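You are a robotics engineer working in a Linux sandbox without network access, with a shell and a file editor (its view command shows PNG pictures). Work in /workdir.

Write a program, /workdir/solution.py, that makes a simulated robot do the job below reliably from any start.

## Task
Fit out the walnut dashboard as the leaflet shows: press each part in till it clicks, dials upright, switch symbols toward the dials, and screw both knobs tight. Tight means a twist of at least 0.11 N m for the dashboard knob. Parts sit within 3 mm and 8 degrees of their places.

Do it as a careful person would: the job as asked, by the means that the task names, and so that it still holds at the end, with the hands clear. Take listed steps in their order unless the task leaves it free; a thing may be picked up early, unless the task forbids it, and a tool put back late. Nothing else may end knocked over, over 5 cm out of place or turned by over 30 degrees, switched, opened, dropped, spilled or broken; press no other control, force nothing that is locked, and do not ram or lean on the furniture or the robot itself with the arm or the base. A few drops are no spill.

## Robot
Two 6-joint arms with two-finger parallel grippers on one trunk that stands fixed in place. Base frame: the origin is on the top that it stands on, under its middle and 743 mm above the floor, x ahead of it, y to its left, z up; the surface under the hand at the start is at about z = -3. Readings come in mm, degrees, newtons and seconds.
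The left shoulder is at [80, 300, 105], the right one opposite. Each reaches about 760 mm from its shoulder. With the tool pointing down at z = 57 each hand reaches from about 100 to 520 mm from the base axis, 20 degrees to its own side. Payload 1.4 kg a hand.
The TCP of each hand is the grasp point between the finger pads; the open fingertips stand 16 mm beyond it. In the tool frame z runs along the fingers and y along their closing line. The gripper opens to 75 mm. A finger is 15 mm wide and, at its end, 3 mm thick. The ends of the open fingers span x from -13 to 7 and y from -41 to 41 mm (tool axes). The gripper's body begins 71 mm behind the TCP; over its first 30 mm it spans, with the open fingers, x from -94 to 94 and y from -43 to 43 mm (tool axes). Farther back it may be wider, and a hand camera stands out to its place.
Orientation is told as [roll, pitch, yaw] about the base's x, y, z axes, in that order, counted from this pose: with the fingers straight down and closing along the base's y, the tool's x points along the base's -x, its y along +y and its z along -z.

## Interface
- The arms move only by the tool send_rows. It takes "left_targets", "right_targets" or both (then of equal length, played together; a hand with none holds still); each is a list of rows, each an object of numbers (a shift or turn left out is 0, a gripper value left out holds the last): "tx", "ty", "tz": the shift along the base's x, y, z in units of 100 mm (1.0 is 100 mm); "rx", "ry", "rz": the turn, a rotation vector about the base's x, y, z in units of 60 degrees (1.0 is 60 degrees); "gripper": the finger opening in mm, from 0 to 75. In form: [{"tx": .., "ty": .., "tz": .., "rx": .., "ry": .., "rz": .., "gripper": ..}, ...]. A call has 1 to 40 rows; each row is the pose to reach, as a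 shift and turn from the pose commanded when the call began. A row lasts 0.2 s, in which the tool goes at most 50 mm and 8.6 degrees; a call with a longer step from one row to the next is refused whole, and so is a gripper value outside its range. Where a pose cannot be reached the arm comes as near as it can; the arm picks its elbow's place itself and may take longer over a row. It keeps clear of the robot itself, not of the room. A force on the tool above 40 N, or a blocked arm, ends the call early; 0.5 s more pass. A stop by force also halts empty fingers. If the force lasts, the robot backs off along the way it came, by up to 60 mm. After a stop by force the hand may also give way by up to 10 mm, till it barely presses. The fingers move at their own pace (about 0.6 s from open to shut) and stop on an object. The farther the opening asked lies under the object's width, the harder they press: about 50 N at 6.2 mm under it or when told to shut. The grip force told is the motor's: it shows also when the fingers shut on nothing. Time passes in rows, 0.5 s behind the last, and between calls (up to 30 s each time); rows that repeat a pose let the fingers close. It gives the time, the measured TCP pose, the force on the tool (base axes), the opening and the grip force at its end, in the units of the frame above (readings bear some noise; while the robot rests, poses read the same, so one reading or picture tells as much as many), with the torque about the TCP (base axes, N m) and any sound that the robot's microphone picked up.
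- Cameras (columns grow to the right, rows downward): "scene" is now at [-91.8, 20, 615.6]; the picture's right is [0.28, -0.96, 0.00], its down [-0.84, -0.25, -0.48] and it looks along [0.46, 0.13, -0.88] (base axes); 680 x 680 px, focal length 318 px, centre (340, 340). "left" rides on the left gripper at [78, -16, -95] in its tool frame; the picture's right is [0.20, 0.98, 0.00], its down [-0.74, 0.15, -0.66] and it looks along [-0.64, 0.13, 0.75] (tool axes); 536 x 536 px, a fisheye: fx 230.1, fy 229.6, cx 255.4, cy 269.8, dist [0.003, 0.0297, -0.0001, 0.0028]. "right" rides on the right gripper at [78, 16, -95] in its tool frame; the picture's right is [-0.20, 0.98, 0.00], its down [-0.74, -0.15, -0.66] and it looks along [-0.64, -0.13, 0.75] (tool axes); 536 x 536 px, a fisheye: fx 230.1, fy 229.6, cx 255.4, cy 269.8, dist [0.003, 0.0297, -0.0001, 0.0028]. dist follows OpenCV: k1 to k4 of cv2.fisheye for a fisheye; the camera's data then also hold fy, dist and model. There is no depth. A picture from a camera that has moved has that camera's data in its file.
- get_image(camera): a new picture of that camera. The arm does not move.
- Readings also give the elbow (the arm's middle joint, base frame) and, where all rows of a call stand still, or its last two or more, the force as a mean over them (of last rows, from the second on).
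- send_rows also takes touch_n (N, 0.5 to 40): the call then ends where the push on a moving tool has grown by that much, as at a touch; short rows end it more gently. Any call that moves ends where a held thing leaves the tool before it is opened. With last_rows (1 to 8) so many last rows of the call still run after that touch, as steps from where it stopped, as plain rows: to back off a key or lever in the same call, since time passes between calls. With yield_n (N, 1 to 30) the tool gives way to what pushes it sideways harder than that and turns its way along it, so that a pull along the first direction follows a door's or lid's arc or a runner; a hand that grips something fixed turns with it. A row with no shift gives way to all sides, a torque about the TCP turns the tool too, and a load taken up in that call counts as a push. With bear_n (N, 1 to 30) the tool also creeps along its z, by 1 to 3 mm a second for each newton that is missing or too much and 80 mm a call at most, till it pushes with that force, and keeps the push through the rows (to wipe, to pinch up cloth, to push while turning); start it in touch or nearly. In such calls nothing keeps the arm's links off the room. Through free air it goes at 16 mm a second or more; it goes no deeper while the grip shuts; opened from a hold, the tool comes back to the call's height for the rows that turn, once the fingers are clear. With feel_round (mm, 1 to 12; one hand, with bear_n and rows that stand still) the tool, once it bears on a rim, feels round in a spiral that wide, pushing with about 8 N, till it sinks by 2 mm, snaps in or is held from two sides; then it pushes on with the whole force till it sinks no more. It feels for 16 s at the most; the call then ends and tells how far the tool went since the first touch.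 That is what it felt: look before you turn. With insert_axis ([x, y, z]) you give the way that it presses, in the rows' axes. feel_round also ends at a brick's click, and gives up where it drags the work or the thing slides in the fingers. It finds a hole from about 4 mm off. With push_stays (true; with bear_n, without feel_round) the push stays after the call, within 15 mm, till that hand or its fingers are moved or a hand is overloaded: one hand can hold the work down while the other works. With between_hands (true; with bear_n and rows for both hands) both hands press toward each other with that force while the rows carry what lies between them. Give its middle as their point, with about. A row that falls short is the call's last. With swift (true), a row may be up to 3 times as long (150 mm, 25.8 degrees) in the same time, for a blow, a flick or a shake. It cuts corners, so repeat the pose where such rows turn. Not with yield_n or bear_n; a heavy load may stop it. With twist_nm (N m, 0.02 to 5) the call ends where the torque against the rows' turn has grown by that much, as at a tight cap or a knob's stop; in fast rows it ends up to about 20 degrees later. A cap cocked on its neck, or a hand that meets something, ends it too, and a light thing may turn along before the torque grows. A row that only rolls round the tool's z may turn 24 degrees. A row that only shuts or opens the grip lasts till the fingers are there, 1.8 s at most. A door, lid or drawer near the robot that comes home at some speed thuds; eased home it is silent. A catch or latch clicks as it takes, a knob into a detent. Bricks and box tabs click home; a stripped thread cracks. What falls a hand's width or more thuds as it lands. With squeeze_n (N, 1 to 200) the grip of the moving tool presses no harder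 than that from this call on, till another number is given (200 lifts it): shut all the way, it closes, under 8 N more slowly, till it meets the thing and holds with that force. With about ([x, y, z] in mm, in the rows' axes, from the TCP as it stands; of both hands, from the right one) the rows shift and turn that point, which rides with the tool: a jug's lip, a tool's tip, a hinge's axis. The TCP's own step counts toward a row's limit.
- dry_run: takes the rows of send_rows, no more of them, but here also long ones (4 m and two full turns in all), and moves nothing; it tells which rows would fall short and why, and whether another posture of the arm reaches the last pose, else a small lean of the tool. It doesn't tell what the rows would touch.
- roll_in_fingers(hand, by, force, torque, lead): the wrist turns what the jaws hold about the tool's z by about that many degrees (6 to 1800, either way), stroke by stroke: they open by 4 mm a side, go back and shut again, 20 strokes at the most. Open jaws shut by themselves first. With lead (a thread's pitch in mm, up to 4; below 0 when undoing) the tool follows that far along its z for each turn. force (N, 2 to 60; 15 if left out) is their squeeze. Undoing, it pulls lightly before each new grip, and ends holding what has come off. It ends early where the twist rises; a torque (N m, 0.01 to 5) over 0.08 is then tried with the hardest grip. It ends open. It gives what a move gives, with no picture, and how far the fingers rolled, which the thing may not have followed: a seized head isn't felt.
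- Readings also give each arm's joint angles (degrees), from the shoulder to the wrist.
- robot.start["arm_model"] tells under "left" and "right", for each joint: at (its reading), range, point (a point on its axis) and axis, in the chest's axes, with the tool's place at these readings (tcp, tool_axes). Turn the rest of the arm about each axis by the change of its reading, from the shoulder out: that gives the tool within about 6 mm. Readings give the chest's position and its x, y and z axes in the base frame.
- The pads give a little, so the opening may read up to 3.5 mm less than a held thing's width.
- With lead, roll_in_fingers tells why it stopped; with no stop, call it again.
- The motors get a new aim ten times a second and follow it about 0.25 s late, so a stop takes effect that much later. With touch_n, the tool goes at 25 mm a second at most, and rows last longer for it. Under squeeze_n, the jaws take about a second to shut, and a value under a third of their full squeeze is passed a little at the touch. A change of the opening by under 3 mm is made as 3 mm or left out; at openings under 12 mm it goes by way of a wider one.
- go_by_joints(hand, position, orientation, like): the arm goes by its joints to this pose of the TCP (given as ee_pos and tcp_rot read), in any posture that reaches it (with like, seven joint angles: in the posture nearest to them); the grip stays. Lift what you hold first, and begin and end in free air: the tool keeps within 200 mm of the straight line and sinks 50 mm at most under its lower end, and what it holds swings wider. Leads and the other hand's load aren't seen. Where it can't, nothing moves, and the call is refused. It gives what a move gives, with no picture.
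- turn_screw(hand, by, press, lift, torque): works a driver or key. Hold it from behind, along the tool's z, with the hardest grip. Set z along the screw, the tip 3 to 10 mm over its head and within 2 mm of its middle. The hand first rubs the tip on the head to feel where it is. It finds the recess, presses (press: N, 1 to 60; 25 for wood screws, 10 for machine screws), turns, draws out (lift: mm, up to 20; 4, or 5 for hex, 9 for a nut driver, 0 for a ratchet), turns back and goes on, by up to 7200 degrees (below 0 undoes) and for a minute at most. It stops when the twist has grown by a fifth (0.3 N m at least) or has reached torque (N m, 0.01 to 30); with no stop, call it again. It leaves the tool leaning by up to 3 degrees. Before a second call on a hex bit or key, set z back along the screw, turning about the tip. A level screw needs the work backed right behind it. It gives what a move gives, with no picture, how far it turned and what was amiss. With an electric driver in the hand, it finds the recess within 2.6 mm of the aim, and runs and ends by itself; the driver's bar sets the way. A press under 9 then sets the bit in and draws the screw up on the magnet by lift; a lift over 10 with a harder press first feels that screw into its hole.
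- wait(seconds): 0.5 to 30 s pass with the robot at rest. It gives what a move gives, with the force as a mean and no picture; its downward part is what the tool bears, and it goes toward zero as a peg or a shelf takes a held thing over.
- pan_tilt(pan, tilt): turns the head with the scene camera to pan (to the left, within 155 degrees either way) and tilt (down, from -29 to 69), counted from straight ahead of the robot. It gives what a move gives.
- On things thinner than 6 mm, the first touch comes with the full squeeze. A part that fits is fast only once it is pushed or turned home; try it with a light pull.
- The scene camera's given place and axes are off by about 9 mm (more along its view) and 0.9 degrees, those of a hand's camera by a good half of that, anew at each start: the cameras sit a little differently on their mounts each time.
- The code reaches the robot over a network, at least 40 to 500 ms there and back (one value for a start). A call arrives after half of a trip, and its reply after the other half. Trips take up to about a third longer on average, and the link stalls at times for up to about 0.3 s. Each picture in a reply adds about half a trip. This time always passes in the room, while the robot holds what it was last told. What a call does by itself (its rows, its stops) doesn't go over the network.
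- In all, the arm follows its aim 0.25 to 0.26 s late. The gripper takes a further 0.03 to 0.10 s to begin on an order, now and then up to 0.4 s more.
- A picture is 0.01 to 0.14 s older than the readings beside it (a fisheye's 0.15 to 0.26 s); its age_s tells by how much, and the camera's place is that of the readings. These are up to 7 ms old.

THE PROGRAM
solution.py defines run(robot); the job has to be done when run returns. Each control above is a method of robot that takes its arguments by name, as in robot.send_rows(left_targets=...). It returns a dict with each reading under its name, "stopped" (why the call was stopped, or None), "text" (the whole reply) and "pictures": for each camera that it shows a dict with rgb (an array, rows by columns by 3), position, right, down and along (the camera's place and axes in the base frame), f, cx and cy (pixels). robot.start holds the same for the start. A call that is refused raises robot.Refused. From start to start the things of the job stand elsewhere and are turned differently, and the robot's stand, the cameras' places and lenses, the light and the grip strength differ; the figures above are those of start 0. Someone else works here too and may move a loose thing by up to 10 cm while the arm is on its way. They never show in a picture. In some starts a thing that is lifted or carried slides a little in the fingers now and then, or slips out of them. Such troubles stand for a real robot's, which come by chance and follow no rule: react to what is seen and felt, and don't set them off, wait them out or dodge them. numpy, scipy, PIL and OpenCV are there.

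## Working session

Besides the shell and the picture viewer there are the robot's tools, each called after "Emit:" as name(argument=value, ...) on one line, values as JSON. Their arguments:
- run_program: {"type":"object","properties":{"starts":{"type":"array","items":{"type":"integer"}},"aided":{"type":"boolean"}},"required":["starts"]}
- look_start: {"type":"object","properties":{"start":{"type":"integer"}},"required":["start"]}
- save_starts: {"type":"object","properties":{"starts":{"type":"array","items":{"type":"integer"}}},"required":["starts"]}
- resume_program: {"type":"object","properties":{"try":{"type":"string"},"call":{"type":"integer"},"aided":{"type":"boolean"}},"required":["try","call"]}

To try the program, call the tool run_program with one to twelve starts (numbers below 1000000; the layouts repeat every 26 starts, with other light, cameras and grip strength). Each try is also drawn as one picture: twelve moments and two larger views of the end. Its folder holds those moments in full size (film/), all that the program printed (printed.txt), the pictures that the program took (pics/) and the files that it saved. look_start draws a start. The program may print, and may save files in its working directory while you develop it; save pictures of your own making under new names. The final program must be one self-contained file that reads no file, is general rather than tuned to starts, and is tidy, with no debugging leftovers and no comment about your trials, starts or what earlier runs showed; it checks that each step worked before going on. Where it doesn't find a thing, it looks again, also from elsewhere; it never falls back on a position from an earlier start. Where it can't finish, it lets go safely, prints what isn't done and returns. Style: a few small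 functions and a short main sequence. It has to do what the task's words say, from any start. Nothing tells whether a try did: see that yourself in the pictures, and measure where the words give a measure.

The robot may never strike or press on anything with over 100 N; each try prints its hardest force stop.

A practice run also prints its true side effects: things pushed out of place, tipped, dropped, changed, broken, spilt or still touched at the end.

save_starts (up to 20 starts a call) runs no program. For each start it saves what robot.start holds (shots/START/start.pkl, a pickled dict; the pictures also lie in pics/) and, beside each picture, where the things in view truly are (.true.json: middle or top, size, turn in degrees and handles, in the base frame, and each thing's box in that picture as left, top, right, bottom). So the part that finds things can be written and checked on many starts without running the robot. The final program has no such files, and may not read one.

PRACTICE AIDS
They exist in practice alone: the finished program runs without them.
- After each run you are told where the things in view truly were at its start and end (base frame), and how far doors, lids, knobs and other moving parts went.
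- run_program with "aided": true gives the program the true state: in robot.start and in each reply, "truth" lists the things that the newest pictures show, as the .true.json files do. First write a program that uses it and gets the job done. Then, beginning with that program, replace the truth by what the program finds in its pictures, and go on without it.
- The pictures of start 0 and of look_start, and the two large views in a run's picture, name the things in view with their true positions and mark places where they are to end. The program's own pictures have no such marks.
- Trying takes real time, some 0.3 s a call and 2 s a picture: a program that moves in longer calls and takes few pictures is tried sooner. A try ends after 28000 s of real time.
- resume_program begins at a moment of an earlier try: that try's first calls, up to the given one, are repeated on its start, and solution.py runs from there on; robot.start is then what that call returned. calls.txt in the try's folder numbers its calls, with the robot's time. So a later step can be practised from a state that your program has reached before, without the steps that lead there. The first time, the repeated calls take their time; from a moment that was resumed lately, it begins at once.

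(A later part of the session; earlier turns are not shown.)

```bash
cd /workdir/dev/src; cat 60_cell.py
```

```text
# ---------------------------------------------------------------- the workplace

class Cell:
    """The two arms and what is known of the things around them."""

    def __init__(self, robot):
        self.robot = robot
        self.arms = [Arm(robot, "left"), Arm(robot, "right")]
        self.random = np.random.default_rng(0)
        self.panel = shift(320, 0, PANEL_HEIGHT - 4) @ turn(Z, -90 * DEG)  # where the search for it begins
        self.leaflet = None
        self.sightings = {arm: [] for arm in self.arms}
        self.parts = []

    @property
    def table(self):
        return self.panel[2, 3] - PANEL_HEIGHT

    def ground(self, point):
        """The place under a point, on the panel or on the table."""
        over_panel = (abs(carry(inv(self.panel), point)[:2]) < PANEL_HALF).all()
        return np.r_[point[:2], self.table + PANEL_HEIGHT * over_panel]

    def bench(self, step):
        """A grid over the table round the dashboard."""
        return carry(self.panel @ shift(z=-PANEL_HEIGHT), plane(*(np.arange(-half, half + 1, step) for half in BENCH_HALF)))

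    def screens(self):
        """The big things, which hide what is behind them; wide bounds till they are found."""
        posts = [arm.boxes()[0] for arm in self.arms] + [Box(turn(Y, -12 * DEG) @ shift(z=300), (40, 40, 300), 30)]
        if self.leaflet is None:
            return [Box(shift(320, 0, 40), (140, 480, 55)), Box(shift(690, 0, 140), (200, 520, 140)), *posts]
        sheet = self.leaflet @ turn(X, -LEAFLET_LEAN) @ shift(0, 4, LEAFLET_LENGTH / 2)
        return [Box(self.panel @ shift(z=-PANEL_HEIGHT / 2), (*PANEL_HALF, PANEL_HEIGHT / 2 - 0.5)),
                Box(self.panel @ shift(z=6 - PANEL_HEIGHT), (PANEL_HALF[0] + 12, PANEL_HALF[1] + 3, 6)),
                Box(sheet, (LEAFLET_HALF, 4, LEAFLET_LENGTH / 2)), *posts]

    def fixtures(self):
        """What stands on the table for good: the dashboard, the leaflet, the shoulders and the head's post."""
        boxes = self.screens() + [Box(shift(z=self.table + 20), (60, 60, 20), 60)]
        if self.leaflet is not None:
            boxes += [Box(self.leaflet @ shift(0, 92, 6), (LEAFLET_HALF + 4, 100, 6)),
                      Box(self.leaflet @ shift(0, 130, 50), (LEAFLET_HALF, 65, 50))]
            boxes += [Box(self.panel @ shift(*stud, 0), (9, 9, STUD_HEIGHT), 9) for stud in STUDS]
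        return boxes

    def feet(self):
        return [Box(shift(*arm.true_base()[:2, 3], self.table), (45, 112, 3)) for arm in self.arms]

    def placed(self):
        return [part for part in self.parts if part.pose is not None and all(part is not arm.held for arm in self.arms)]

    def other(self, arm):
        return self.arms[arm is self.arms[0]]

    def part_boxes(self, without=None):
        return [part.box() for part in self.placed() if part is not without]

    def obstacles(self, arm, without=None, now=False):
        """All that the arm has to keep clear of, but the table; now, or once an idle other arm is at rest."""
        other, boxes = self.other(arm), self.fixtures() + self.feet() + self.part_boxes(without)
        return boxes + other.boxes(other.q if now or other.held else other.rest)[1:]

    def gaps(self, arm, q, boxes, width, at_work=False):
        """The arm's room: to the boxes, to the table and to itself.

        On the move only a third of its height counts, as loose things may have been shifted under it.
        At work its load is left out, and a margin is kept that shrinks toward the fingertips.
        """
        centres, radii = arm.balls(q, width, not at_work)
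        radii = radii + at_work * np.clip(radii / 3, 1.5, 4)
        height = (centres[..., 2] - radii).min(-1) - self.table
        return np.stack([clearance(centres, radii, boxes), height / (1 if at_work else 3), arm.self_gap(q)], -1)

    def route(self, arm, goal, width):
        """Joint stations of a short clear way to the goal, or None."""
        boxes = self.obstacles(arm, now=True)
        ends = np.array([arm.q, goal])
        end_gaps, end_places, tools = self.gaps(arm, ends, boxes, width), arm.balls(ends, width)[0], arm.links(ends)[-1]

        def clear(a, b, step=0):
            """The room has to grow away from tight ends, and a load to stay low; less so as the search goes on."""
            q = np.linspace(a, b, int(abs(b - a).max() / (2 * DEG)) + 3)
            places = arm.balls(q, width)[0]
            if arm.held and places[:, -1, 2].max() > 200 + step / 2:
                return False
            away = norm(places[:, None] - end_places, axis=-1).max(-1, keepdims=True)
            needed = np.minimum(20, (end_gaps - 2 + away / (10 + step / 40)).min(1))
            return (self.gaps(arm, q, boxes, width) > needed).all()

        if clear(*ends):
            return [goal]
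        for height in range(60, 220, 20):  # up, across and down
            way = [ends[0], *arm.joints(shift(z=np.maximum(0, height - tools[:, 2, 3])) @ tools, 0), goal]
            if np.isfinite(way).all() and all(map(clear, way, way[1:])):
                return way[1:]
        return self.random_route(ends, clear)

    def random_route(self, ends, clear):
        """Grow clear ways from both ends till two of them can be joined."""
        trees = [[[end]] for end in ends]
        limits = np.maximum(LOW, [-9, -9, STRETCHED, -9, -9, -9]) + 4 * DEG, HIGH - 4 * DEG
        for step in range(2000):
            own, opposite = trees[step % 2], trees[1 - step % 2]
            path = own[int(len(own) * self.random.uniform() ** 2)]
            stray = self.random.normal([0, -0.4, -0.3, 0.3, 0, 0], 0.5) * self.random.uniform(0, min(0.1 + step / 100, 0.8))
            via = np.clip(path[-1] + stray + self.random.uniform(0, 0.4) ** 2 * (opposite[0][0] - path[-1]), *limits)
            if clear(path[-1], via, step):
                own.append([*path, via])
                nearest = min(opposite, key=lambda path: norm(path[-1] - via))
                if clear(via, nearest[-1], step):
                    way = own[-1] + nearest[::-1]
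                    return way[-2::-1] if step % 2 else way[1:]
        return None

    def travel(self, arm, goal, gripper=None):
        """Take the arm to joint angles by a clear way, an idle other arm out of it."""
        other = self.other(arm)
        if goal is not arm.rest and not other.held and abs(other.q - other.rest).max() > 5 * DEG:
            self.travel(other, other.rest)
        stations = np.isfinite(goal).all() and self.route(arm, goal, arm.width if gripper is None else gripper)
        if not stations:
            raise Setback("no clear way")
        arm.sweep(stations, gripper)

    def snap(self, arm):
        picture = self.robot.get_image(camera=arm.name)["pictures"][arm.name]
        arm.follow(camera_pose(picture) @ inv(arm.mount))
        other = self.other(arm)
        links = arm.boxes()[:2] + other.boxes()[:3 if other.held else 4]
        return View(arm, picture["rgb"], links + (self.screens() if self.leaflet is not None else []),
                    [arm, other] if other.held else [arm])

    def viewpoints(self, arm, target, distances, least_pitch=110 * DEG, count=6000):
        """Clear postures that show the target, with the camera's offset from it in each."""
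        q = self.random.uniform(LOW, HIGH, (count, 6))
        q[:, 0] = np.arctan2(*(target - arm.base[:3, 3])[1::-1]) + self.random.uniform(-0.6, 0.6, count)
        q[:, 1:4] = self.random.uniform(least_pitch, 215 * DEG, (count, 1)) / 3
        cameras = chain(arm.base, q)[-1] @ arm.true_mount()
        sight = self.random.uniform([-0.4, -0.65, 1], [0.4, -0.25, 1], (count, 3))
        sight *= (self.random.uniform(*distances, count) / norm(sight, axis=1))[:, None]
        offsets = -np.einsum("nij,nj->ni", cameras[:, :3, :3], sight)
        cameras[:, :3, 3] = target + offsets
        q = arm.joints(cameras @ inv(arm.true_mount()), 4 * DEG)
        keep = np.isfinite(q[:, 0]) & (offsets[:, 2] > 0.4 * norm(offsets, axis=1))
        for box in self.screens() if self.leaflet is not None else []:
            keep &= ~box.blocks(target + [0, 0, 2], target + offsets)
        keep[keep] = self.gaps(arm, q[keep], self.obstacles(arm), OPEN).min(1) > 20
        return q[keep], offsets[keep]

    def look_from(self, arm, postures, costs):
        """A picture from the cheapest of the postures that can be got to."""
        for i in np.argsort(costs)[:3]:
            try:
                self.travel(arm, postures[i], OPEN)
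            except Setback:
                continue
            return self.snap(arm)
        return None

    def look_at(self, target, distances, earlier):
        """A picture of a place from above, unlike the earlier views, by the arm that gets the better one."""
        options = []
        for arm in self.arms:
            q, offsets = self.viewpoints(arm, target, distances)
            if len(q):
                far = norm(offsets, axis=1)
                costs = far / distances[0] - 3 * offsets[:, 2] / far + 0.15 * abs(q - arm.q).max(1)
                costs += sum(2 * np.exp(-norm(target + offsets - view.camera[:3, 3], axis=1) / 70) for view in earlier)
                options.append((arm, q, costs + norm(target - arm.base[:3, 3]) / 500))
        return self.look_from(*min(options, key=lambda option: option[2].min())) if options else None


# ---------------------------------------------------------------- calibration

def named_labels(cell, view, known):
    """The name plates in a view and their pixels. known: the panel's place is good to some millimetres."""
    points = find_labels(view, cell.panel, (260, 120) if known else (520, 220))
    misses = norm(points[:, None] - LABELS, axis=-1)
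    names = np.where(misses.min(1) < 8, misses.argmin(1), -1) if known else name_labels(points)
    return LABELS[names[names >= 0]], view.project(carry(cell.panel, points[names >= 0]))


def sight_labels(cell, view, known):
    plates, pixels = named_labels(cell, view, known)
    if len(plates) >= 3:
        cell.sightings[view.arm].append((view.q + view.arm.sag(view.q), plates, pixels))
    return len(plates) >= 3


def adjust(cell):
    """Fit the panel's pose and both arms' errors to all plates seen so far."""
    def misfit(values):
        cell.panel = shift(*values[:3]) @ turn(Z, values[3] * DEG)
        misses = [0.5 * values[4:], [(values[2] - PANEL_HEIGHT + 4) / 10]]
        for arm, errors in zip(cell.arms, values[4:].reshape(2, -1)):
            arm.errors = errors * ERROR_SPREAD
            if cell.sightings[arm]:
                q, plates, pixels = zip(*cell.sightings[arm])
                panels = inv(chain(arm.true_base(), q + arm.errors[:6])[-1] @ arm.true_mount()) @ cell.panel
                misses.append(arm.lens.project(np.vstack(list(map(carry, panels, plates)))) - np.vstack(pixels))
        return np.concatenate([np.ravel(miss) for miss in misses])

    start = np.r_[cell.panel[:3, 3], np.arctan2(*cell.panel[1::-1, 0]) / DEG,
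                  np.ravel([arm.errors / ERROR_SPREAD for arm in cell.arms])]
    return misfit(optimize.least_squares(misfit, start, loss="soft_l1", max_nfev=60).x)


def calibrate(cell, arm, count):
    """Learn the arm's errors from that many sightings of the panel in unlike postures. Gives the new views."""
    views = []
    while len(cell.sightings[arm]) < count:
        if len(views) > 3 * count:
            raise Setback("the dashboard was not found")
        done = len(cell.sightings[arm])
        nearest = np.clip(carry(inv(cell.panel), arm.base[:3, 3])[0], -70, 70)
        target = carry(cell.panel, [nearest + cell.random.uniform(-60, 60), -25, 0])
        q, offsets = cell.viewpoints(arm, target, (200, 260) if done < 2 else (130, 270))
        steep = offsets[:, 2] / norm(offsets, axis=1)
        novelty = np.min([norm((q - view.q) * [2, 2, 2, 1.5, 1.5, 0.7], axis=1) for view in views] or [0 * steep], 0)
        view = cell.look_from(arm, q, 0.15 * abs(q - arm.q).max(1) - novelty - (30 if done < 2 else 2) * steep)
        views.append(view or cell.snap(arm))
        if view and sight_labels(cell, view, done >= 4):
            adjust(cell)
    return views


def find_leaflet(cell, views):
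    """The pose of the leaflet's lower edge, from its drawings; None if the views don't show it."""
    page = plane(np.arange(-200, 201, 8), np.arange(15, 276, 8))
    inside = [Box(shift(x, y) @ turn(Z, slant * DEG), (width / 2, height / 2, 99)).distance(page)
              for x, y, width, height, slant in DRAWINGS]
    ink, page = np.clip(0.5 - np.min(inside, 0) / 8, 0, 1), carry(turn(X, np.pi / 2 - LEAFLET_LEAN), page)

    def pose(x, y, spin):
        return cell.panel @ shift(x, y, -PANEL_HEIGHT) @ turn(Z, spin * DEG)

    def likeness(view, points):
        seen = view.shows(points)
        blue = sample(view.rgb, view.project(points[seen]))[:, 2]
        return -np.corrcoef(blue, ink[seen])[0, 1] * seen.mean() if seen.sum() > 50 and np.ptp(blue) else 0

    views = sorted(views, key=lambda view: view.shows(carry(pose(0, 200, 0), page)).sum())[-4:]
    found = optimize.differential_evolution(lambda values: -sum(likeness(view, carry(pose(*values), page)) for view in views),
                                            [(-160, 160), (140, 260), (-16, 16)], maxiter=30, seed=0, polish=False)
    trace("leaflet", found.x, -found.fun)
    return pose(*found.x) if found.fun < -1.6 else None


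def overlooks(cell, arm, spots):
    """Postures that look down from high up, their camera places, and which spots each would show."""
    q = cell.random.uniform(LOW + 4 * DEG, HIGH - 4 * DEG, (60000, 6))
    cameras = arm.links(q)[-1] @ arm.true_mount()
    keep = ((abs(cameras[:, 2, 3] - 360) < 70) & (cameras[:, 2, :3] @ [0, -0.34, 0.94] < -0.87)
            & (q[:, 2] > STRETCHED + 4 * DEG) & (abs(q[:, 0]) < 95 * DEG) & (q[:, 1] > -45 * DEG))
    keep[keep] = cell.gaps(arm, q[keep], cell.obstacles(arm), OPEN).min(1) > 40
    q, cameras = q[keep][:500], cameras[keep][:500]
    field, screens = open_field(arm.lens, [(inv(arm.true_mount()), OPEN)]), cell.screens()
    covers = sample(field, arm.lens.project(carry(inv(cameras), spots)), cv2.INTER_NEAREST) > 0
    for seen, eye in zip(covers, cameras[:, :3, 3]):
        seen &= (norm(spots - eye, axis=1) < SIGHT) & ~np.any([box.blocks(eye, spots) for box in screens], 0)
    return q, cameras[:, :3, 3], covers & (spots[:, 1] * arm.side > -60)


def peer(cell, spots):
    """Close pictures that show these spots, one by one from the dashboard outward."""
    spots = spots[np.argsort(cell.screens()[0].distance(spots))]
    for _ in range(12):
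        view = len(spots) and cell.look_at(spots[0], (170, 320), [])
        spots = spots[norm(spots - spots[:1], axis=1) > 45]
        if view:
            spots = spots[~view.covers(spots)]
            yield view


def survey(cell):
    """Pictures from high up of all the table within reach, and the spots that they show less than twice."""
    spots = cell.bench(20).reshape(-1, 3) + [0, 0, 3]
    reach = np.min([norm((spots - arm.base[:3, 3])[:, :2], axis=1) for arm in cell.arms], 0)
    spots = spots[(reach < 650) & (np.min([box.distance(spots) for box in cell.fixtures() + cell.feet()], 0) > 15)]
    need, views = np.full(len(spots), 2), []
    for arm in cell.arms[::-1]:
        q, eyes, covers = overlooks(cell, arm, spots)
        for _ in range(12):
            gain = covers @ np.maximum(need, 0) ** 2
            view = gain.max(initial=0) > 54 and cell.look_from(arm, q, -gain / (6 + abs(q - arm.q).max(1)))
            if view:
                views.append(view)
                sight_labels(cell, view, True)
                need = need - view.covers(spots)
                covers[norm(eyes - view.camera[:3, 3], axis=1) < 100] = False
        greys = [sample(view.rgb, view.project(spots[view.shows(spots)])) for view in views if view.arm is arm]
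        arm.grey = np.median(np.vstack(greys), 0).astype(np.float32) if greys else arm.grey
    adjust(cell)
    return [view.place() for view in views], spots[need > 0]
```

```bash
cd /workdir/dev/src; cat 70_planning.py 90_main.py ../harness.py
```

```text
# ---------------------------------------------------------------- choosing grasps

GRIP_HEIGHT = {DIAL: 4.5, VENT: 4.5, LAMP: 5.5, SWITCH: 3.5, LIGHTER: 7.0, KNOB: 17.0}
FIT_LEAN = {DIAL: 41, VENT: 41, LAMP: 53, SWITCH: 25, LIGHTER: 25, KNOB: 25}  # degrees, of the hand over a hole
STANDOFF, PLAY = 35.0, 16.0  # how far off the hand stops first; how much wider than the part it opens
HOVER, DIP = 5.0, 10.0  # a part's height over its hole before it goes in; how deep it must go to stay
SHOVE = 48.0  # how far a part is pushed out of a corner at a time
SLACK, AWKWARD = 20.0, 6.5  # how far short of room poses are still rated in a corner; the cost where no margin is left

# A part's next move. grasp: the tool's pose in the part's frame; widths: what the grip may then read;
# goal: the part's pose to be, or None for any free spot.
Move = collections.namedtuple("Move", "arm grasp opening widths goal home")


def regular_move(arm, grasp, width, goal, home):
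    return Move(arm, grasp, min(width + PLAY, OPEN), (width - 4, width + 2), goal, home)


def grasps_of(shape):
    """The ways to hold a shape: tool poses in its frame, widths, and whether it can be fitted from them."""
    spin, pitch = DEG * grid(range(0, 360, 90 if shape.oblong else 15), range(-180, 180, 4)).T
    pinch = DOWN @ shift(*-PINCH)
    by_head = shift(z=GRIP_HEIGHT[shape]) @ turn(Z, spin) @ turn(Y, pitch) @ pinch
    by_stem = shift(z=shape.bottom + 6 - GRIP_HEIGHT[shape]) @ by_head
    by_ends = shift(*shape.middle) @ turn(Z, pitch) @ turn(X, spin) @ pinch
    low, endwise = abs(pitch) > 120 * DEG, abs(np.sin(spin)) > 0.999
    longer = 2 * (shape.oblong or 0) * abs(np.cos(spin))
    widths = np.r_[2 * shape.half[0] + longer[~low], 2 * shape.r[2] + longer[low], [2 * shape.half[2]] * endwise.sum()]
    fitting = np.zeros(len(widths), bool)
    fitting[:(~low).sum()] = abs(pitch[~low]) < FIT_LEAN[shape] * DEG
    return np.concatenate([by_head[~low], by_stem[low], by_ends[endwise]]), widths, fitting


def backed_off(tools, distance=STANDOFF):
    """Where the hand stands before it closes in on a part, and after it has let go."""
    way = np.array([0, 0, 0.5]) - 0.5 * tools[..., :3, 2]
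    return shift(*np.moveaxis(distance * way, -1, 0)) @ tools


def entry(shape):
    """How far over its seat a part first meets its hole or stud."""
    return STUD_HEIGHT if shape is KNOB else -shape.bottom


def hand_costs(cell, arm, part, tools, openings, usable=True, slack=0.0):
    """How awkward each tool pose is for the arm, with the fingers that far open; infinite where it won't do.

    With slack, that much of the margins may be used up.
    """
    costs = np.full(tools.shape[:-2], np.inf)
    usable = usable & (tools[..., 2, 2] < -0.3) & (abs(tools[..., 2, 1]) < 0.3 + slack)
    tools, openings = tools[usable], np.broadcast_to(np.minimum(np.round(openings), OPEN), costs.shape)[usable]
    q, q_off = arm.joints(tools), arm.joints(backed_off(tools))
    gaps, boxes = np.where(np.isfinite(q[:, 0] + q_off[:, 0]), np.inf, -slack), cell.obstacles(arm, part)
    barred = np.zeros(len(q))
    for opening, angles in itertools.product(np.unique(openings), (q, q_off)):
        left = (gaps > -slack) & (openings == opening)
        room = cell.gaps(arm, angles[left], boxes, opening, at_work=True)
        gaps[left] = np.minimum(gaps[left], room.min(1) - slack * (room[:, 1] < 0))
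        barred[left] += np.maximum(0, -room[:, 2])
    limit = np.c_[q - LOW, HIGH - q, (q[:, 2] - STRETCHED) / 4].min(1) / DEG
    again = sum(2 * np.exp(-norm((tools - tool) * [1.5, 1.5, 1.5, 0.01], axis=(1, 2))) for tool in part.mishaps)
    posture = 1 + tools[:, 2, 2] + 3 * abs(tools[:, 2, 1]) + 0.1 * abs(q[:, 5]) + 0.1 * abs(q[:, 2] - 100 * DEG)
    costs[usable] = np.where(gaps > -slack, posture + np.exp(-gaps / 3) + 3 * barred + 2 / limit + again, np.inf)
    return costs


def free_spots(cell, part, rests, count):
    """Random resting poses of the part on bare table."""
    spots = cell.bench(15)[5:-5, 5:-5].reshape(-1, 3)
    room = np.min([box.distance(spots) for box in cell.obstacles(cell.arms[0], part)], 0)
    reach = np.array([norm((spots - arm.base[:3, 3])[:, :2], axis=1) for arm in cell.arms])
    liking = (room > part.shape.half[1] + 14) * (abs(reach.min(0) - 335) < 165) * (1 + 5 * (reach.max(0) < 560))
    spots = cell.random.choice(spots, count, p=liking / liking.sum())
    return shift(*spots.T) @ turn(Z, cell.random.uniform(-np.pi, np.pi, count)) @ cell.random.choice(rests, count)


def cheapest(cell, arms, rate, low, high):
    """By ever narrower random search: the least cost that rate(arm, values) gives, with its arm and its other results."""
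    results = []
    for arm in 3 * arms:
        values = cell.random.uniform(low, high, (4000, len(low)))
        for spread in 0.1 / 1.25 ** np.arange(12):
            costs, *others = rate(arm, *values.T)
            best = np.argsort(costs)[:np.clip(np.isfinite(costs).sum(), 1, 10)]
            results.append((costs[best[0]], arm, *(each[best[0]] for each in others)))
            values = np.clip(cell.random.normal(values[np.resize(best, 300)], spread * np.subtract(high, low)), low, high)
    return min(results, key=lambda result: result[0])


def slanted(spin, pitch, roll):
    return turn(Z, spin * DEG) @ turn(Y, pitch * DEG) @ turn(X, roll * DEG) @ DOWN


def plan_pinch(cell, part, pose):
    """The cost and the move to pinch a part anyhow, so as to bring it to open table."""
    centre, outline = carry(pose, part.shape.middle), carry(pose, part.shape.edges[::7])

    def rate(arm, x, y, z, spin, pitch, roll):
        tools = shift(*centre) @ turn(Z, spin * DEG) @ shift(x, y, z) @ slanted(0, pitch, roll) @ shift(*-PINCH)
        openings = 4 * np.ceil(abs(carry(inv(tools), outline)[..., 1]).max(1) / 2 + 1.2)
        costs = hand_costs(cell, arm, part, tools, openings, openings < OPEN, SLACK)
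        return costs + openings / 20 + (abs(x) + abs(y) / 2 + z) / 8, tools, openings

    highest = outline[:, 2].max() - centre[2] - 4.5
    cost, arm, tool, opening = cheapest(cell, cell.arms, rate, (-7, -20, 0, -200, -66, -25), (7, 20, highest, 200, 66, 25))
    return cost, Move(arm, inv(pose) @ tool, opening, (8, OPEN), None, False)


def plan_shove(cell, arm, part, heading):
    """The cost, the tool poses and the outcome of shoving a part with the held one, at that angle to the panel."""
    frame = shift(*cell.ground(part.centre()) - cell.panel[:3, 3]) @ cell.panel @ turn(Z, heading * DEG)
    goal, boxes = shift(*SHOVE * frame[:3, 0]) @ part.pose, cell.obstacles(arm, part)
    if clearance(carry(goal, part.shape.edges), np.zeros(1), boxes) < -2:
        return np.inf, None, None
    shape = arm.held.shape
    stem, tip = carry(arm.hold, shape.edges[shape.edges[:, 2] < shape.middle[2]][::11]), carry(arm.hold, [0, 0, shape.bottom])
    outline = carry(inv(frame) @ part.pose, part.shape.edges)
    behind, highest = outline[:, 0].min() - shape.r[2], max(outline[:, 2].max() - 12, 5)

    def rate(_, run_up, y, z, *angles):
        share = np.array([[0], [0.5], [1]])
        tools = (frame @ shift(behind + share * SHOVE + (share - 1) * run_up, y)
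                 @ slanted(*(angles[i] + share * angles[i + 3] for i in range(3))) @ shift(*-tip))
        tools[..., 2, 3] += frame[2, 3] + z - carry(tools, stem)[..., 2].min(-1)
        free = np.minimum(clearance(carry(tools, stem), np.zeros(1), boxes), part.box().distance(carry(tools[0], stem)).min(1)) > 2
        return hand_costs(cell, arm, part, tools, arm.width, free, SLACK).max(0) + abs(y) / 5, tools.swapaxes(0, 1)

    cost, _, tools = cheapest(cell, [arm], rate, (2, -6, 4, -200, -55, -40, -25, -20, -20), (20, 6, highest, 200, 55, 40, 25, 20, 20))
    return (cost + min(plan_pinch(cell, part, goal)[0], 50) / 2 if cost < AWKWARD else np.inf), tools, goal


def plan(cell, part, wielder=None):
    """The part's next move, straight home or by way of the table; None if the fingers cannot get round it.

    With a wielder, home is that arm's hand, the stem straight out beyond the fingertips.
    """
    grasps, widths, fitting = grasps_of(part.shape)
    keyed = part.shape in (DIAL, SWITCH)
    homes = cell.panel @ shift(*part.place) @ turn(Z, np.arange(0, 1 if keyed else 360, 15) * DEG)

    def costs(poses, usable=True):
        return np.array([hand_costs(cell, arm, part, poses[:, None] @ grasps, widths + PLAY, usable) for arm in cell.arms])

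    take, fit = costs(part.pose[None]), costs(shift(z=entry(part.shape) - DIP) @ homes, fitting)
    fit += np.maximum(0, 6 * grasps[:, 2, 0] - 0.5)  # leaning this way, the part's head hides its stem from the camera
    if part.shape is KNOB:  # the hand needs room for its strokes
        fit = ndimage.maximum_filter1d(fit, 5, 1, mode="wrap")
        fit += np.isinf(ndimage.maximum_filter1d(fit, 9, 1, mode="wrap")) / 2
    if wielder:
        homes = part.pose[None]
        fit = np.where([[fitting & (arm is wielder)] for arm in cell.arms], 12 * abs(grasps[:, 2, 0]) + widths / 50, np.inf)
    if not np.isfinite(fit.min()):
        raise Setback("no way to fit it")
    unread = np.inf if keyed and part.pose[2, 2] < 0.9 else 0  # its face is read once it stands
    goals, total = homes, take + fit + unread
    if total.min() > 4:
        rests = [rest for rest in part.shape.rests if rest[2, 2] > part.pose[2, 2] - 0.5]
        spots = free_spots(cell, part, rests, 200)
        here, home = part.pose[:3, 3], homes[0, :3, 3]
        detours = norm(spots[:, :3, 3] - here, axis=1) + norm(spots[:, :3, 3] - home, axis=1) - norm(home - here)
        put, onward = costs(spots) + detours[:, None] / 800, fit
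        for _ in range(3):
            remaining = (put + onward.min(1, keepdims=True)).min((0, 2))
            onward = np.concatenate([fit, put + 2.5 + remaining[:, None]], 1)
        goals, total = np.concatenate([homes, spots]), np.concatenate([total, take + onward[:, len(homes):]], 1)
    if total.min() > (18 if part.pose[2, 2] < -0.9 else 14):
        cost, move = plan_pinch(cell, part, part.pose)
        trace("pinch", part, cost, move.arm.name)
        limit, part.pinch_limit = part.pinch_limit, AWKWARD / 2
        return move if cost < limit else None
    arm, goal, best = np.unravel_index(total.argmin(), total.shape)
    trace("plan", part, cell.arms[arm].name, total.min(), widths[best], lean(part.pose @ grasps[best]), lean(goals[goal] @ grasps[best]), goals[goal])
    return regular_move(cell.arms[arm], grasps[best], widths[best], goals[goal], goal < len(homes))


# ---------------------------------------------------------------- the job

def prepare(cell):
    """Lift the hands, find the dashboard and the leaflet, and learn the arms' errors."""
    for arm in cell.arms:
        arm.resync()
        arm.line(shift(z=135 - arm.tool()[2, 3]) @ arm.tool())
    views = []
    for count in (14, 18, 22):
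        views += [view for arm in cell.arms for view in calibrate(cell, arm, count)]
        cell.leaflet = find_leaflet(cell, [view.place() for view in views])
        if cell.leaflet is not None:
            return
    raise Setback("the leaflet was not found")


def advance(cell, part):
    """Bring the part one step nearer home: into its seat, or to where the hand can take it anew."""
    if part.presses_left:
        return press(cell, part)
    if part.pose is None:
        search_table(cell, part)
    if part.pose is None:
        raise Setback("it was not found")
    inspect(cell, part)
    move = plan(cell, part)
    if move is None:
        part.pinch_limit = AWKWARD + len(part.mishaps)  # holds if the shove fails
        shove(cell, part)
        part.pinch_limit = AWKWARD / 2
    elif fetch(cell, part, move):
        seat = insert(cell, move.arm, move.goal)
        return screw(cell, move.arm, seat) if part.shape is KNOB else sink(cell, move.arm)


def empty_hands(cell):
    for arm in cell.arms:
        if arm.held and arm.width < 6:
            arm.held.pose, arm.held = arm.tool() @ arm.hold, None
        elif arm.held:
            set_aside(cell, arm)


def park(cell):
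    """Put down what is still held and take both hands clear."""
    for arm in 3 * cell.arms:
        with contextlib.suppress(Setback):
            empty_hands(cell)
            if abs(arm.q - arm.rest).max() > 5 * DEG:
                cell.travel(arm, arm.rest)


def fit(cell, part):
    setbacks = 0
    trace("====", part, cell=cell)
    for _ in range(30):
        try:
            empty_hands(cell)
            advance(cell, part)
        except Setback as setback:
            print(f"{part.name}: {setback}")
            trace("SETBACK", part, setback)
            part.mishaps += [arm.tool() for arm in cell.arms if part.pose is not None]
            setbacks += 1
        if part.done or setbacks == 12:
            return


def run(robot):
    cell = Cell(robot)
    parts = [Part(*job) for job in JOBS]
    cell.parts = parts + [Part(BLOCK, "wooden")]
    try:
        prepare(cell)
        for part in parts:
            fit(cell, part)
    except Setback as setback:
        print(f"Stopped: {setback}")
    finally:
        park(cell)
        left = [part.name for part in parts if not part.done]
        print("Not done: " + ", ".join(left) if left else "The dashboard is fitted out.")


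# ---- dev harness
import pickle, time, sys, types, os


class Spy:
    def __init__(self, robot):
        self._r = robot; self.start = robot.start; self.Refused = robot.Refused; self.n = 0; self.log = []; self.truth = robot.start.get('truth'); self.pics = 0; SPY[:] = [self]

    def __getattr__(self, name):
        f = getattr(self._r, name)
        def g(**k):
            self.n += 1
            r = f(**k)
            if r.get('truth'): self.truth = r['truth']
            extra = [l for l in r.get('text', '').splitlines() if name != 'get_image' and not l.startswith(('left_', 'right_', 'chest', 'head', 't:', 'truth', 'stops so far')) and 'allow a turn' not in l]
            if extra or r.get('stopped'): trace('!', name, r.get('stopped'), *[e[:260] for e in extra])
            self.pics += name == 'get_image'
            self.log.append((self.n, name, k, {a: b for a, b in r.items() if a != 'pictures'}))
            return r
        return g


class _P(pickle.Pickler):
    def persistent_id(self, o):
        if isinstance(o, Spy): return 'robot'
        if isinstance(o, Shape): return 'class:' + o.name.upper()
        if isinstance(o, type) and globals().get(o.__name__) is o and o.__module__ == Spy.__module__: return 'class:' + o.__name__


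def dump(o, path):
    with open(path, 'wb') as f: _P(f).dump(o)


def undump(path, robot=None):
    class U(pickle.Unpickler):
        def persistent_load(self, i): return robot if i == 'robot' else globals()[i[6:]]
    with open(path, 'rb') as f: return U(f).load()
np.set_printoptions(suppress=True, precision=2, linewidth=200)

CELL = []; SPY = []


lean = lambda T: int(np.degrees(np.arctan2(-T[2, 0], -T[2, 2])))


def trace(tag, *a, views=None, change=None, keep=None, cell=None):
    if cell: CELL[:] = [cell]; dump(cell, f'c{SPY[0].n:04d}.pkl')
    out = []; part = None; pose = None
    for x in a:
        if isinstance(x, Part): part = x; out.append(x.name)
        elif np.shape(x) == (4, 4):
            c = carry(x, part.shape.middle); pose = x
            out.append(f'{c.round(1)} tilt {np.degrees(np.arccos(np.clip(x[2, 2], -1, 1))):.0f}')
        elif isinstance(x, (float, np.floating)): out.append(f'{x:.2f}')
        elif isinstance(x, np.ndarray): out.append(str(x.round(1)))
        else: out.append(str(x))
    if change is not None:
        p = PINCH if tag == 'hold' else c
        out.append(f'moved {(carry(change, p) - p).round(1)} {(rotvec(change, np.eye(4)) / DEG).round(1)}')
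    n = SPY[0].n if SPY else 0
    if views or keep is not None:
        os.makedirs('tr', exist_ok=True)
        small = lambda V: [dict(rgb=v.rgb, field=v.field, arm=v.arm.name, q=v.q, tool=v.tool, camera=v.camera, screens=v.screens) for v in V]
        dump((n, tag, part and part.shape, part and part.colour, pose, small(views or keep), keep if views else None, SPY[0].truth if SPY else None), f'tr/{n:04d}_{tag}.pkl')
    with open('trace.txt', 'a') as f: print(n, tag, ' '.join(' '.join(out).split()).replace('[ ', '['), file=f)


def revive(path, robot):
    cell = undump(path, robot); cell.robot = robot
    for a in cell.arms: a.robot = robot; a.note(robot.start)
    return cell


def look_away(robot):
    robot.pan_tilt(pan=150, tilt=-25); robot.get_image(camera='scene')
```

```bash
cd /workdir/dev/src; cat 80_skills.py
```

```text
# ---------------------------------------------------------------- taking and putting down

SQUEEZE = 40.0  # N


def search_table(cell, wanted):
    """Look over the whole table and set the poses of all loose parts anew; look closer till all are found."""
    def spot_on_table(rests=slice(None)):
        spot_parts(cell, views, cell.parts, standing_out(views, cell.bench(4) + [0, 0, 10], cell.part_boxes()), rests)

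    views, doubtful = survey(cell)
    loose = {part: part.pose for part in cell.parts if not part.done}
    for part in loose:
        part.pose = None
    spot_on_table(slice(1))
    spot_on_table()
    if wanted.pose is None and wanted.carried:
        spot_parts(cell, views, [wanted], carry(cell.panel, grid(range(-224, 225, 32), range(-80, 81, 32), [10])))
    closer = peer(cell, doubtful)
    while any(part.pose is None for part in loose) and (view := next(closer, None)):
        views.append(view)
        spot_on_table()
    trace("survey", [part.name for part in cell.parts if part.pose is None], keep=views)
    for part, pose in loose.items():
        if part.pose is None:
            part.pose = pose


def inspect(cell, part):
    """Look at the part from close by and set its exact pose."""
    views, place = [], cell.ground(part.centre())
    for _ in range(4):
        view = cell.look_at(place + [0, 0, 12], (130, 280), views)
        if view is None:
            continue
        views.append(view)
        score, pose = locate(views[-2:], part, place, part.shape.rests, 28, cell.part_boxes(part))
        trace("inspect", part, score, pose, views=views)
        standing = pose[2, 2] > 0.9
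        if score > 0.38:
            part.pose, clear = facing(views, part.shape, pose) if standing and part.shape in (DIAL, SWITCH) else (pose, 1)
            trace("facing", part, clear, part.pose) if clear != 1 else 0
            place[:2] = part.centre()[:2]
            if clear > 0.5 and (len(views) > 1 or standing and score > 0.55 and part.shape is not LAMP):
                return
        elif len(views) > 1 and score < 0.25:
            break
    part.decoys.append(place)
    part.pose = None
    raise Setback("it is not where it was seen")


def pick(cell, part, move):
    """Close in on the part under the hand's camera, grip it and lift it."""
    arm, grasp, pose = move.arm, move.grasp, part.pose
    views, boxes = [], cell.part_boxes(part)
    cell.travel(arm, arm.joints(backed_off(pose @ grasp)), move.opening)
    for station, reaches in ((backed_off, (8, 6, 4, 3, 2, 2)), (lambda tool: backed_off(tool, 7), (4, 3, 2, 2))):
        arm.approach(station(pose @ grasp), PINCH, (1.5, 3))
        views.append(cell.snap(arm))
        spread = np.array([3, 3, 1, 0, 0, 0.02 * (pose[2, 2] < 0.9)]) / len(views) ** 2
        pose, share = refine(views, part.shape, pose, spread, boxes=boxes, reaches=reaches)
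        trace("before", part, share, pose, views=views, change=pose @ inv(part.pose))
        if share < 0.2 and views[-1].shows(carry(pose, part.shape.facets), boxes).mean() > 0.5:
            arm.line(backed_off(part.pose @ grasp))
            raise Setback("it has moved")
    miss = arm.approach(pose @ grasp, PINCH, (0.8, 1))
    arm.grip(0, squeeze_n=SQUEEZE)
    trace("grip", part, miss, arm.width, move.widths[1] - 2)
    if not move.widths[0] < arm.width < move.widths[1]:
        arm.grip(move.opening)
        arm.line(backed_off(pose @ grasp))
        raise Setback("the fingers missed it")
    slid = carry(inv(arm.tool()) @ pose @ grasp, PINCH) - PINCH
    slid[1] = -carry(inv(grasp), part.shape.middle)[1]
    arm.held, arm.hold, part.carried = part, shift(*slid) @ inv(grasp), True
    arm.line(backed_off(pose @ grasp))


def let_go(arm):
    arm.held.pose, arm.held = arm.tool() @ arm.hold, None
    arm.grip(arm.width + PLAY)
    arm.line(backed_off(arm.aimed()))


def put_down(cell, arm, goal):
    tool = goal @ inv(arm.hold)
    cell.travel(arm, arm.joints(backed_off(tool), 0))
    arm.approach(shift(z=8) @ tool, PINCH, (3, 3))
    height = arm.lower(shift(z=-5) @ tool, PINCH, 4)
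    trace("put", arm.held, height - 5, (arm.tool() - tool)[:3, 3])
    let_go(arm)


def set_aside(cell, arm):
    """Put what the hand holds on the table, however it lies in the fingers."""
    spots = free_spots(cell, arm.held, arm.held.shape.rests, 3000)
    costs = hand_costs(cell, arm, arm.held, shift(z=3) @ spots @ inv(arm.hold), arm.width + PLAY, slack=1) - spots[:, 2, 2]
    costs += norm(spots[:, :3, 3] - arm.tool()[:3, 3], axis=1) / 500
    if not np.isfinite(costs.min()):
        raise Setback("no place to put it")
    put_down(cell, arm, spots[costs.argmin()])


def fetch(cell, part, move):
    """Make the move. True if the part is then in the hand, False if it has been put down to be taken anew."""
    pick(cell, part, move)
    if move.goal is None:
        set_aside(cell, move.arm)
    elif not move.home:
        put_down(cell, move.arm, move.goal)
    return move.home


def shove(cell, part):
    """Push a part out of its corner, with another loose part as a longer finger."""
    arm = min(cell.arms, key=lambda arm: norm(arm.base[:3, 3] - part.centre()))
    loose = [other for other in cell.placed() if not other.done and other is not part and other.shape.bottom < 0]
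    if not loose:
        raise Setback("nothing to push it with")
    pusher = max(loose, key=lambda other: (other.shape is LIGHTER, other.shape is LAMP))
    inspect(cell, pusher)
    move = plan(cell, pusher, arm)
    if move is None:
        raise Setback("nothing to push it with")
    if not fetch(cell, pusher, move):
        return
    options = [plan_shove(cell, arm, part, heading) for heading in grid(range(0, 360, 90), (-8, 0, 8)).sum(1)]
    cost, tools, goal = min(options, key=lambda option: option[0])
    trace("shove", part, pusher.name, np.array([option[0] for option in options]))
    if not np.isfinite(cost):
        raise Setback("no way to push it")
    cell.travel(arm, arm.joints(backed_off(tools[0])))
    for tool in backed_off(tools[0]), tools[0]:
        arm.approach(tool, PINCH, (2, 3))
        trace("push0", part, (tool - arm.tool())[:3, 3], arm.force)
    for before, tool in zip(tools, tools[1:]):
        arm.line(tool @ inv(before) @ arm.aimed(), 2)
        trace("push", part, (tool - arm.tool())[:3, 3], arm.force, cell.gaps(arm, arm.joints(tool), cell.obstacles(arm, part), arm.width, True), arm.joints(tool) / DEG)
    part.pose = shift(*(arm.tool() - tools[-1])[:2, 3]) @ goal
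    arm.line(backed_off(arm.aimed()))
    put_down(cell, arm, move.goal)


# ---------------------------------------------------------------- fitting

PRESS = 34.0  # N, the hardest push
PROUD = 1.5  # how far a part stands out of its seat till it is pressed home
IN_HAND = np.array([2, 0.7, 2, 0.01, 0.1, 0.01])  # the spread of a held part's pose, in the tool's axes
TIGHT, KNOB_PITCH, KNOB_SEAT = 0.11, 1.0, 4.0  # N m; mm a turn; the height of the nut under a knob


def register(cell, view):
    """Correct a view's place by the name plates that it shows."""
    plates, pixels = named_labels(cell, view, True)
    spread, frame = np.array([1, 1, 1, 0.2 * DEG, 0.2 * DEG, 0.2 * DEG]), shift(*view.tool[:3, 3])

    def misfit(values):
        view.place(frame @ nudge(values * spread) @ inv(frame))
        return np.r_[np.ravel(view.project(carry(cell.panel, plates)) - pixels) / 0.5, values]

    values = optimize.least_squares(misfit, np.zeros(6), loss="soft_l1").x
    misfit(values)
    trace("register", view.arm.name, len(plates), values)
    return view


def watch(cell, arm):
    """Bring the other hand's camera to where it sees the held part from the side; gives the arms that see it."""
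    helper, tool = cell.other(arm), arm.tool()
    target = carry(tool @ arm.hold, [0, 0, arm.held.shape.bottom + 5])
    q, offsets = cell.viewpoints(helper, target, (140, 300), 60 * DEG, 20000)
    far = norm(offsets, axis=1)
    rays = offsets / far[:, None]
    centres, radii = arm.balls(arm.q, arm.width, laden=False)
    along = np.maximum(rays @ (centres - target).T, 0)
    hidden = (norm(centres - target - along[..., None] * rays[:, None], axis=-1) < radii + 0.1 * along).any(1)
    good = ~hidden & (cell.gaps(helper, q, arm.boxes(), OPEN)[:, 0] > 35)
    costs = far / 100 + 3 * abs(rays[:, 2] - 0.5) - 2 * abs(rays @ tool[:3, 1])
    trace("watch", good.sum(), costs[good].min(initial=99))
    return [arm, helper] if cell.look_from(helper, q[good], costs[good]) else [arm]


def measure_hold(cell, arm, watchers):
    """Set the held part's pose in the hand. Gives the arm's error at this place, as a correction of tool poses."""
    views = [register(cell, cell.snap(watcher)) for watcher in watchers]
    part, tool, boxes = arm.held, views[0].tool, cell.part_boxes()
    x, z, angle = grid((0, -3, 3), (0, -3, 3), (0, -8, 8, -16, 16, -24, 24)).T
    guesses = tool @ shift(x, -arm.hold[1, 3], z) @ shift(*PINCH) @ turn(Y, angle * DEG) @ shift(*-PINCH) @ arm.hold
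    likely = [0, *np.argsort(-agreement(views, part, guesses, 0, boxes))[:5]]
    poses, shares = map(np.array, zip(*(refine(views, part.shape, guess, IN_HAND, tool, boxes) for guess in guesses[likely])))
    best = np.argmax(agreement(views, part, poses, 0, boxes) + 0.7 * shares - 0.03 * np.sign(likely))
    trace("hold", arm.held, shares[best], poses[best], views=views, change=inv(tool) @ poses[best] @ inv(arm.hold), keep=guesses[0])
    arm.hold = inv(tool) @ poses[best]
    return arm.tool() @ inv(tool)


def is_caught(arm):
    """Whether the held part stays put when the hand pulls lightly to either side."""
    aim, places = arm.aimed(), []
    for side in (-7, 7, 0):
        arm.line(aim @ shift(y=side))
        places.append(carry(arm.tool(), PINCH))
    trace("caught", arm.held, norm(places[1] - places[0]))
    return norm(places[1] - places[0]) < 7


def insert(cell, arm, seat):
    """Bring the held part into its hole or onto its stud. Gives where the arm finds the seat."""
    shape = arm.held.shape
    mouth, foot = shift(z=entry(shape)) @ seat, [0, 0, shape.bottom]
    cell.travel(arm, arm.joints(backed_off(shift(z=-DIP) @ mouth @ inv(arm.hold)), 0))
    arm.approach(shift(z=2 * HOVER) @ mouth @ inv(arm.hold), carry(arm.hold, foot), (2, 3))
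    watchers = watch(cell, arm)
    for attempt, step in enumerate((0, *range(7))):
        # The search goes mostly across the closing line, where the part's place is known least well.
        aside = complex(*arm.tool()[:2, 1]) * complex(0.4 * np.sin(2 * step), 0.7 * (-1) ** step * ((step + 1) // 2))
        for height, within in ((HOVER + 1, (1, 2)), (HOVER - 2, (0.35, 1.5))):
            tool = shift(aside.real, aside.imag) @ measure_hold(cell, arm, watchers) @ mouth @ inv(arm.hold)
            if tool[2, 2] > -0.4 or np.isnan(arm.joints(tool, 0)).any():
                raise Setback("it has turned too far in the fingers")
            miss = arm.approach(shift(z=height) @ tool, carry(arm.hold, foot), within)
        depth = DIP - arm.lower(shift(z=-DIP) @ tool, carry(arm.hold, foot), 6)
        trace("peck", arm.held, attempt, miss, -depth, carry(arm.tool() @ arm.hold, foot) - carry(tool @ arm.hold, foot))
        if depth > (0.5 if shape is KNOB else 5) and (shape is not KNOB and not attempt or is_caught(arm)):
            error = measure_hold(cell, arm, watchers)
            x, y, z = (inv(error @ mouth) @ arm.tool() @ arm.hold)[:3, 3]
            trace("dipped", x, y, z)
            if (z < 1.5 and np.hypot(x, y) < 1.5) if shape is KNOB else (z < -3.5 and np.hypot(x, y) < 4.5):
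                return error @ seat
        arm.line(shift(z=2 * HOVER) @ tool)
    raise Setback("it does not go in")


def sink(cell, arm):
    """Let the held part down its hole as far as the hand has room, and let go."""
    part, tool = arm.held, arm.tool()
    depths = np.arange(0, (inv(cell.panel) @ tool @ arm.hold)[2, 3] - 3)
    room = np.isfinite(hand_costs(cell, arm, part, shift(z=-depths) @ tool, arm.width + PLAY))
    height = arm.lower(shift(z=1 - room.cumprod().sum()) @ tool, PINCH, 7)
    trace("sink", part, len(depths), room.cumprod().sum(), height)
    part.presses_left = 3
    let_go(arm)


def over_seat(cell, part, height, point, opening):
    """The handiest arm and tool pose with a point of the tool that high over the part's seat."""
    seat = cell.panel @ shift(*part.place, height)
    tools = seat @ slanted(*grid(range(0, 360, 15), range(-32, 33, 4)).T, 0) @ shift(*-point)
    costs = np.array([hand_costs(cell, arm, part, tools, opening) for arm in cell.arms])
    costs += norm((carry(tools, -TOOL - [0, 0, WRIST]) - seat[:3, 3])[:, :2], axis=1) / 30
    if not np.isfinite(costs.min()):
        raise Setback("no way to get at it")
    arm, best = np.unravel_index(costs.argmin(), costs.shape)
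    return cell.arms[arm], tools[best]


def skew(cell, dial):
    """How far a dial that lies loose in its hole is seen to be turned from upright."""
    seat, views = cell.panel @ shift(*dial.place, PROUD), []
    for _ in range(4):
        if view := cell.look_at(carry(seat, [0, 0, DIAL.top]), (130, 280), views):
            views.append(register(cell, view))
            pose, clear = facing(views, DIAL, seat)
            trace("skew", dial, clear, rotvec(pose, seat)[2] / DEG, pose, views=views)
            if clear > 0.5:
                return rotvec(pose, seat)[2]
    return 0.0


def straighten(cell, dial):
    """Turn a dial upright in its hole, as it may have turned between the fingers."""
    opening = 2 * DIAL.half[0] + PLAY / 2
    for allowed in (3, 3, 4, 6):
        angle = skew(cell, dial)
        if abs(angle) < allowed * DEG:
            return
        arm, tool = over_seat(cell, dial, DIAL.top - 1, PINCH, opening)
        cell.travel(arm, arm.joints(backed_off(tool)), opening)
        arm.approach(backed_off(tool, 12), PINCH, (1, 3))
        arm.approach(tool, PINCH, (1, 1.5))
        arm.grip(0, squeeze_n=SQUEEZE)
        pivot = cell.panel @ shift(*dial.place)
        arm.approach(pivot @ turn(Z, -np.clip(angle, -0.4, 0.4)) @ inv(pivot) @ arm.tool(), PINCH, (3, 3))
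        arm.grip(opening)
        arm.line(backed_off(arm.aimed()))
    raise Setback("it does not turn upright")


def press(cell, part):
    """Push the part home with the shut fingertips, till it clicks."""
    part.presses_left -= 1
    if part.shape is DIAL:
        straighten(cell, part)
    seat = cell.panel @ shift(*part.place)
    (arm, tool), proud = over_seat(cell, part, part.shape.top, FINGERTIP, 0), (inv(seat) @ part.pose)[2, 3]
    cell.travel(arm, arm.joints(shift(z=proud + 20) @ tool, 0), 0)
    arm.approach(shift(z=proud + 5) @ tool, FINGERTIP, (1, 3))
    clicks = arm.clicks
    for _ in range(int(proud + 120) // 7):
        miss = carry(tool, FINGERTIP) - carry(arm.tool(), FINGERTIP)
        astray = norm(miss[:2]) > 8 or miss[2] > 10 or arm.force[2] > (PRESS if miss[2] > -10 else PRESS / 2)
        if arm.clicks > clicks or astray or not arm.glide(*miss[:2] / 2, -7):
            break
    trace("press", part, arm.name, arm.clicks - clicks, miss, (arm.tool() - arm.aimed())[2, 3], arm.force)
    arm.line(shift(z=proud + 20) @ tool)
    if arm.clicks == clicks:
        raise Setback("it did not click")
    part.pose, part.done = seat, True


def twist(arm, degrees, down=0.0, **options):
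    """Turn the hand clockwise about the upright through its pinch. Gives the torque against that."""
    pivot = shift(*carry(arm.aimed(), PINCH))
    arm.line(shift(z=-down) @ pivot @ turn(Z, -degrees * DEG) @ inv(pivot) @ arm.aimed(), **options)
    return arm.reply[arm.name + "_wrist_torque"][2]


def tighten(arm, torque):
    """Turn on in small steps. True once the knob holds against that torque."""
    torques = [0]
    while min(torques[-2:]) < torque and len(torques) < 15:
        torques.append(twist(arm, 1.2))
    trace("tighten", np.array(torques) * 10)
    return min(torques[-2:]) >= torque


def stroke_ends(cell, arm, part, seat, opening):
    """The tool pose at which strokes on a knob can begin, and their length in degrees."""
    pinch, angles = carry(arm.tool(), PINCH), np.arange(-80, 81, 5)
    tools = shift(*seat[:2, 3], pinch[2]) @ turn(Z, -angles * DEG) @ shift(*-pinch) @ arm.tool()
    runs = ndimage.label(np.isfinite(hand_costs(cell, arm, part, tools, opening)) | (abs(angles) <= 20))[0]
    first, last = np.flatnonzero(runs == runs[angles == 0])[[0, -1]]
    return tools[first], angles[last] - angles[first] - 5


def screw(cell, arm, seat):
    """Run the held knob down its stud in strokes with a light grip, then draw it up with a firm one."""
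    part, opening, helper = arm.held, 2 * KNOB.half[0] + PLAY, cell.other(arm)
    cell.travel(helper, helper.rest)
    arm.lower(shift(z=-6) @ arm.tool(), PINCH, 4)
    part.pose, arm.held = cell.panel @ shift(*part.place, KNOB_SEAT), None
    start, stroke = stroke_ends(cell, arm, part, seat, opening)
    turned, seated = 0.0, False
    margins = itertools.chain((3, 3, 2.6, 2.2), itertools.repeat(1.8))  # less is asked as the fingers keep slipping
    for _ in range(13 * 360 // stroke):
        arm.grip(opening)
        arm.approach(shift(z=-KNOB_PITCH * min(turned / 360, 8)) @ start, PINCH, (1, 1.5))
        arm.grip(0, squeeze_n=50 if seated else 24)
        if abs(arm.width - 2 * KNOB.half[0]) > 4:
            break
        if seated and tighten(arm, next(margins) * TIGHT):
            part.done = True
            break
        seated = not seated and (twist(arm, stroke, 4, twist_nm=TIGHT) > TIGHT or bool(arm.reply["stopped"]))
        turned += rotvec(start, arm.tool())[2] / DEG
        trace("stroke", turned, stroke, arm.reply[arm.name + "_wrist_torque"][2], arm.width, carry(arm.tool(), PINCH) - seat[:3, 3])
    arm.grip(opening)
    arm.line(backed_off(arm.aimed()))
    if not part.done:
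        raise Setback("it did not draw tight")
```

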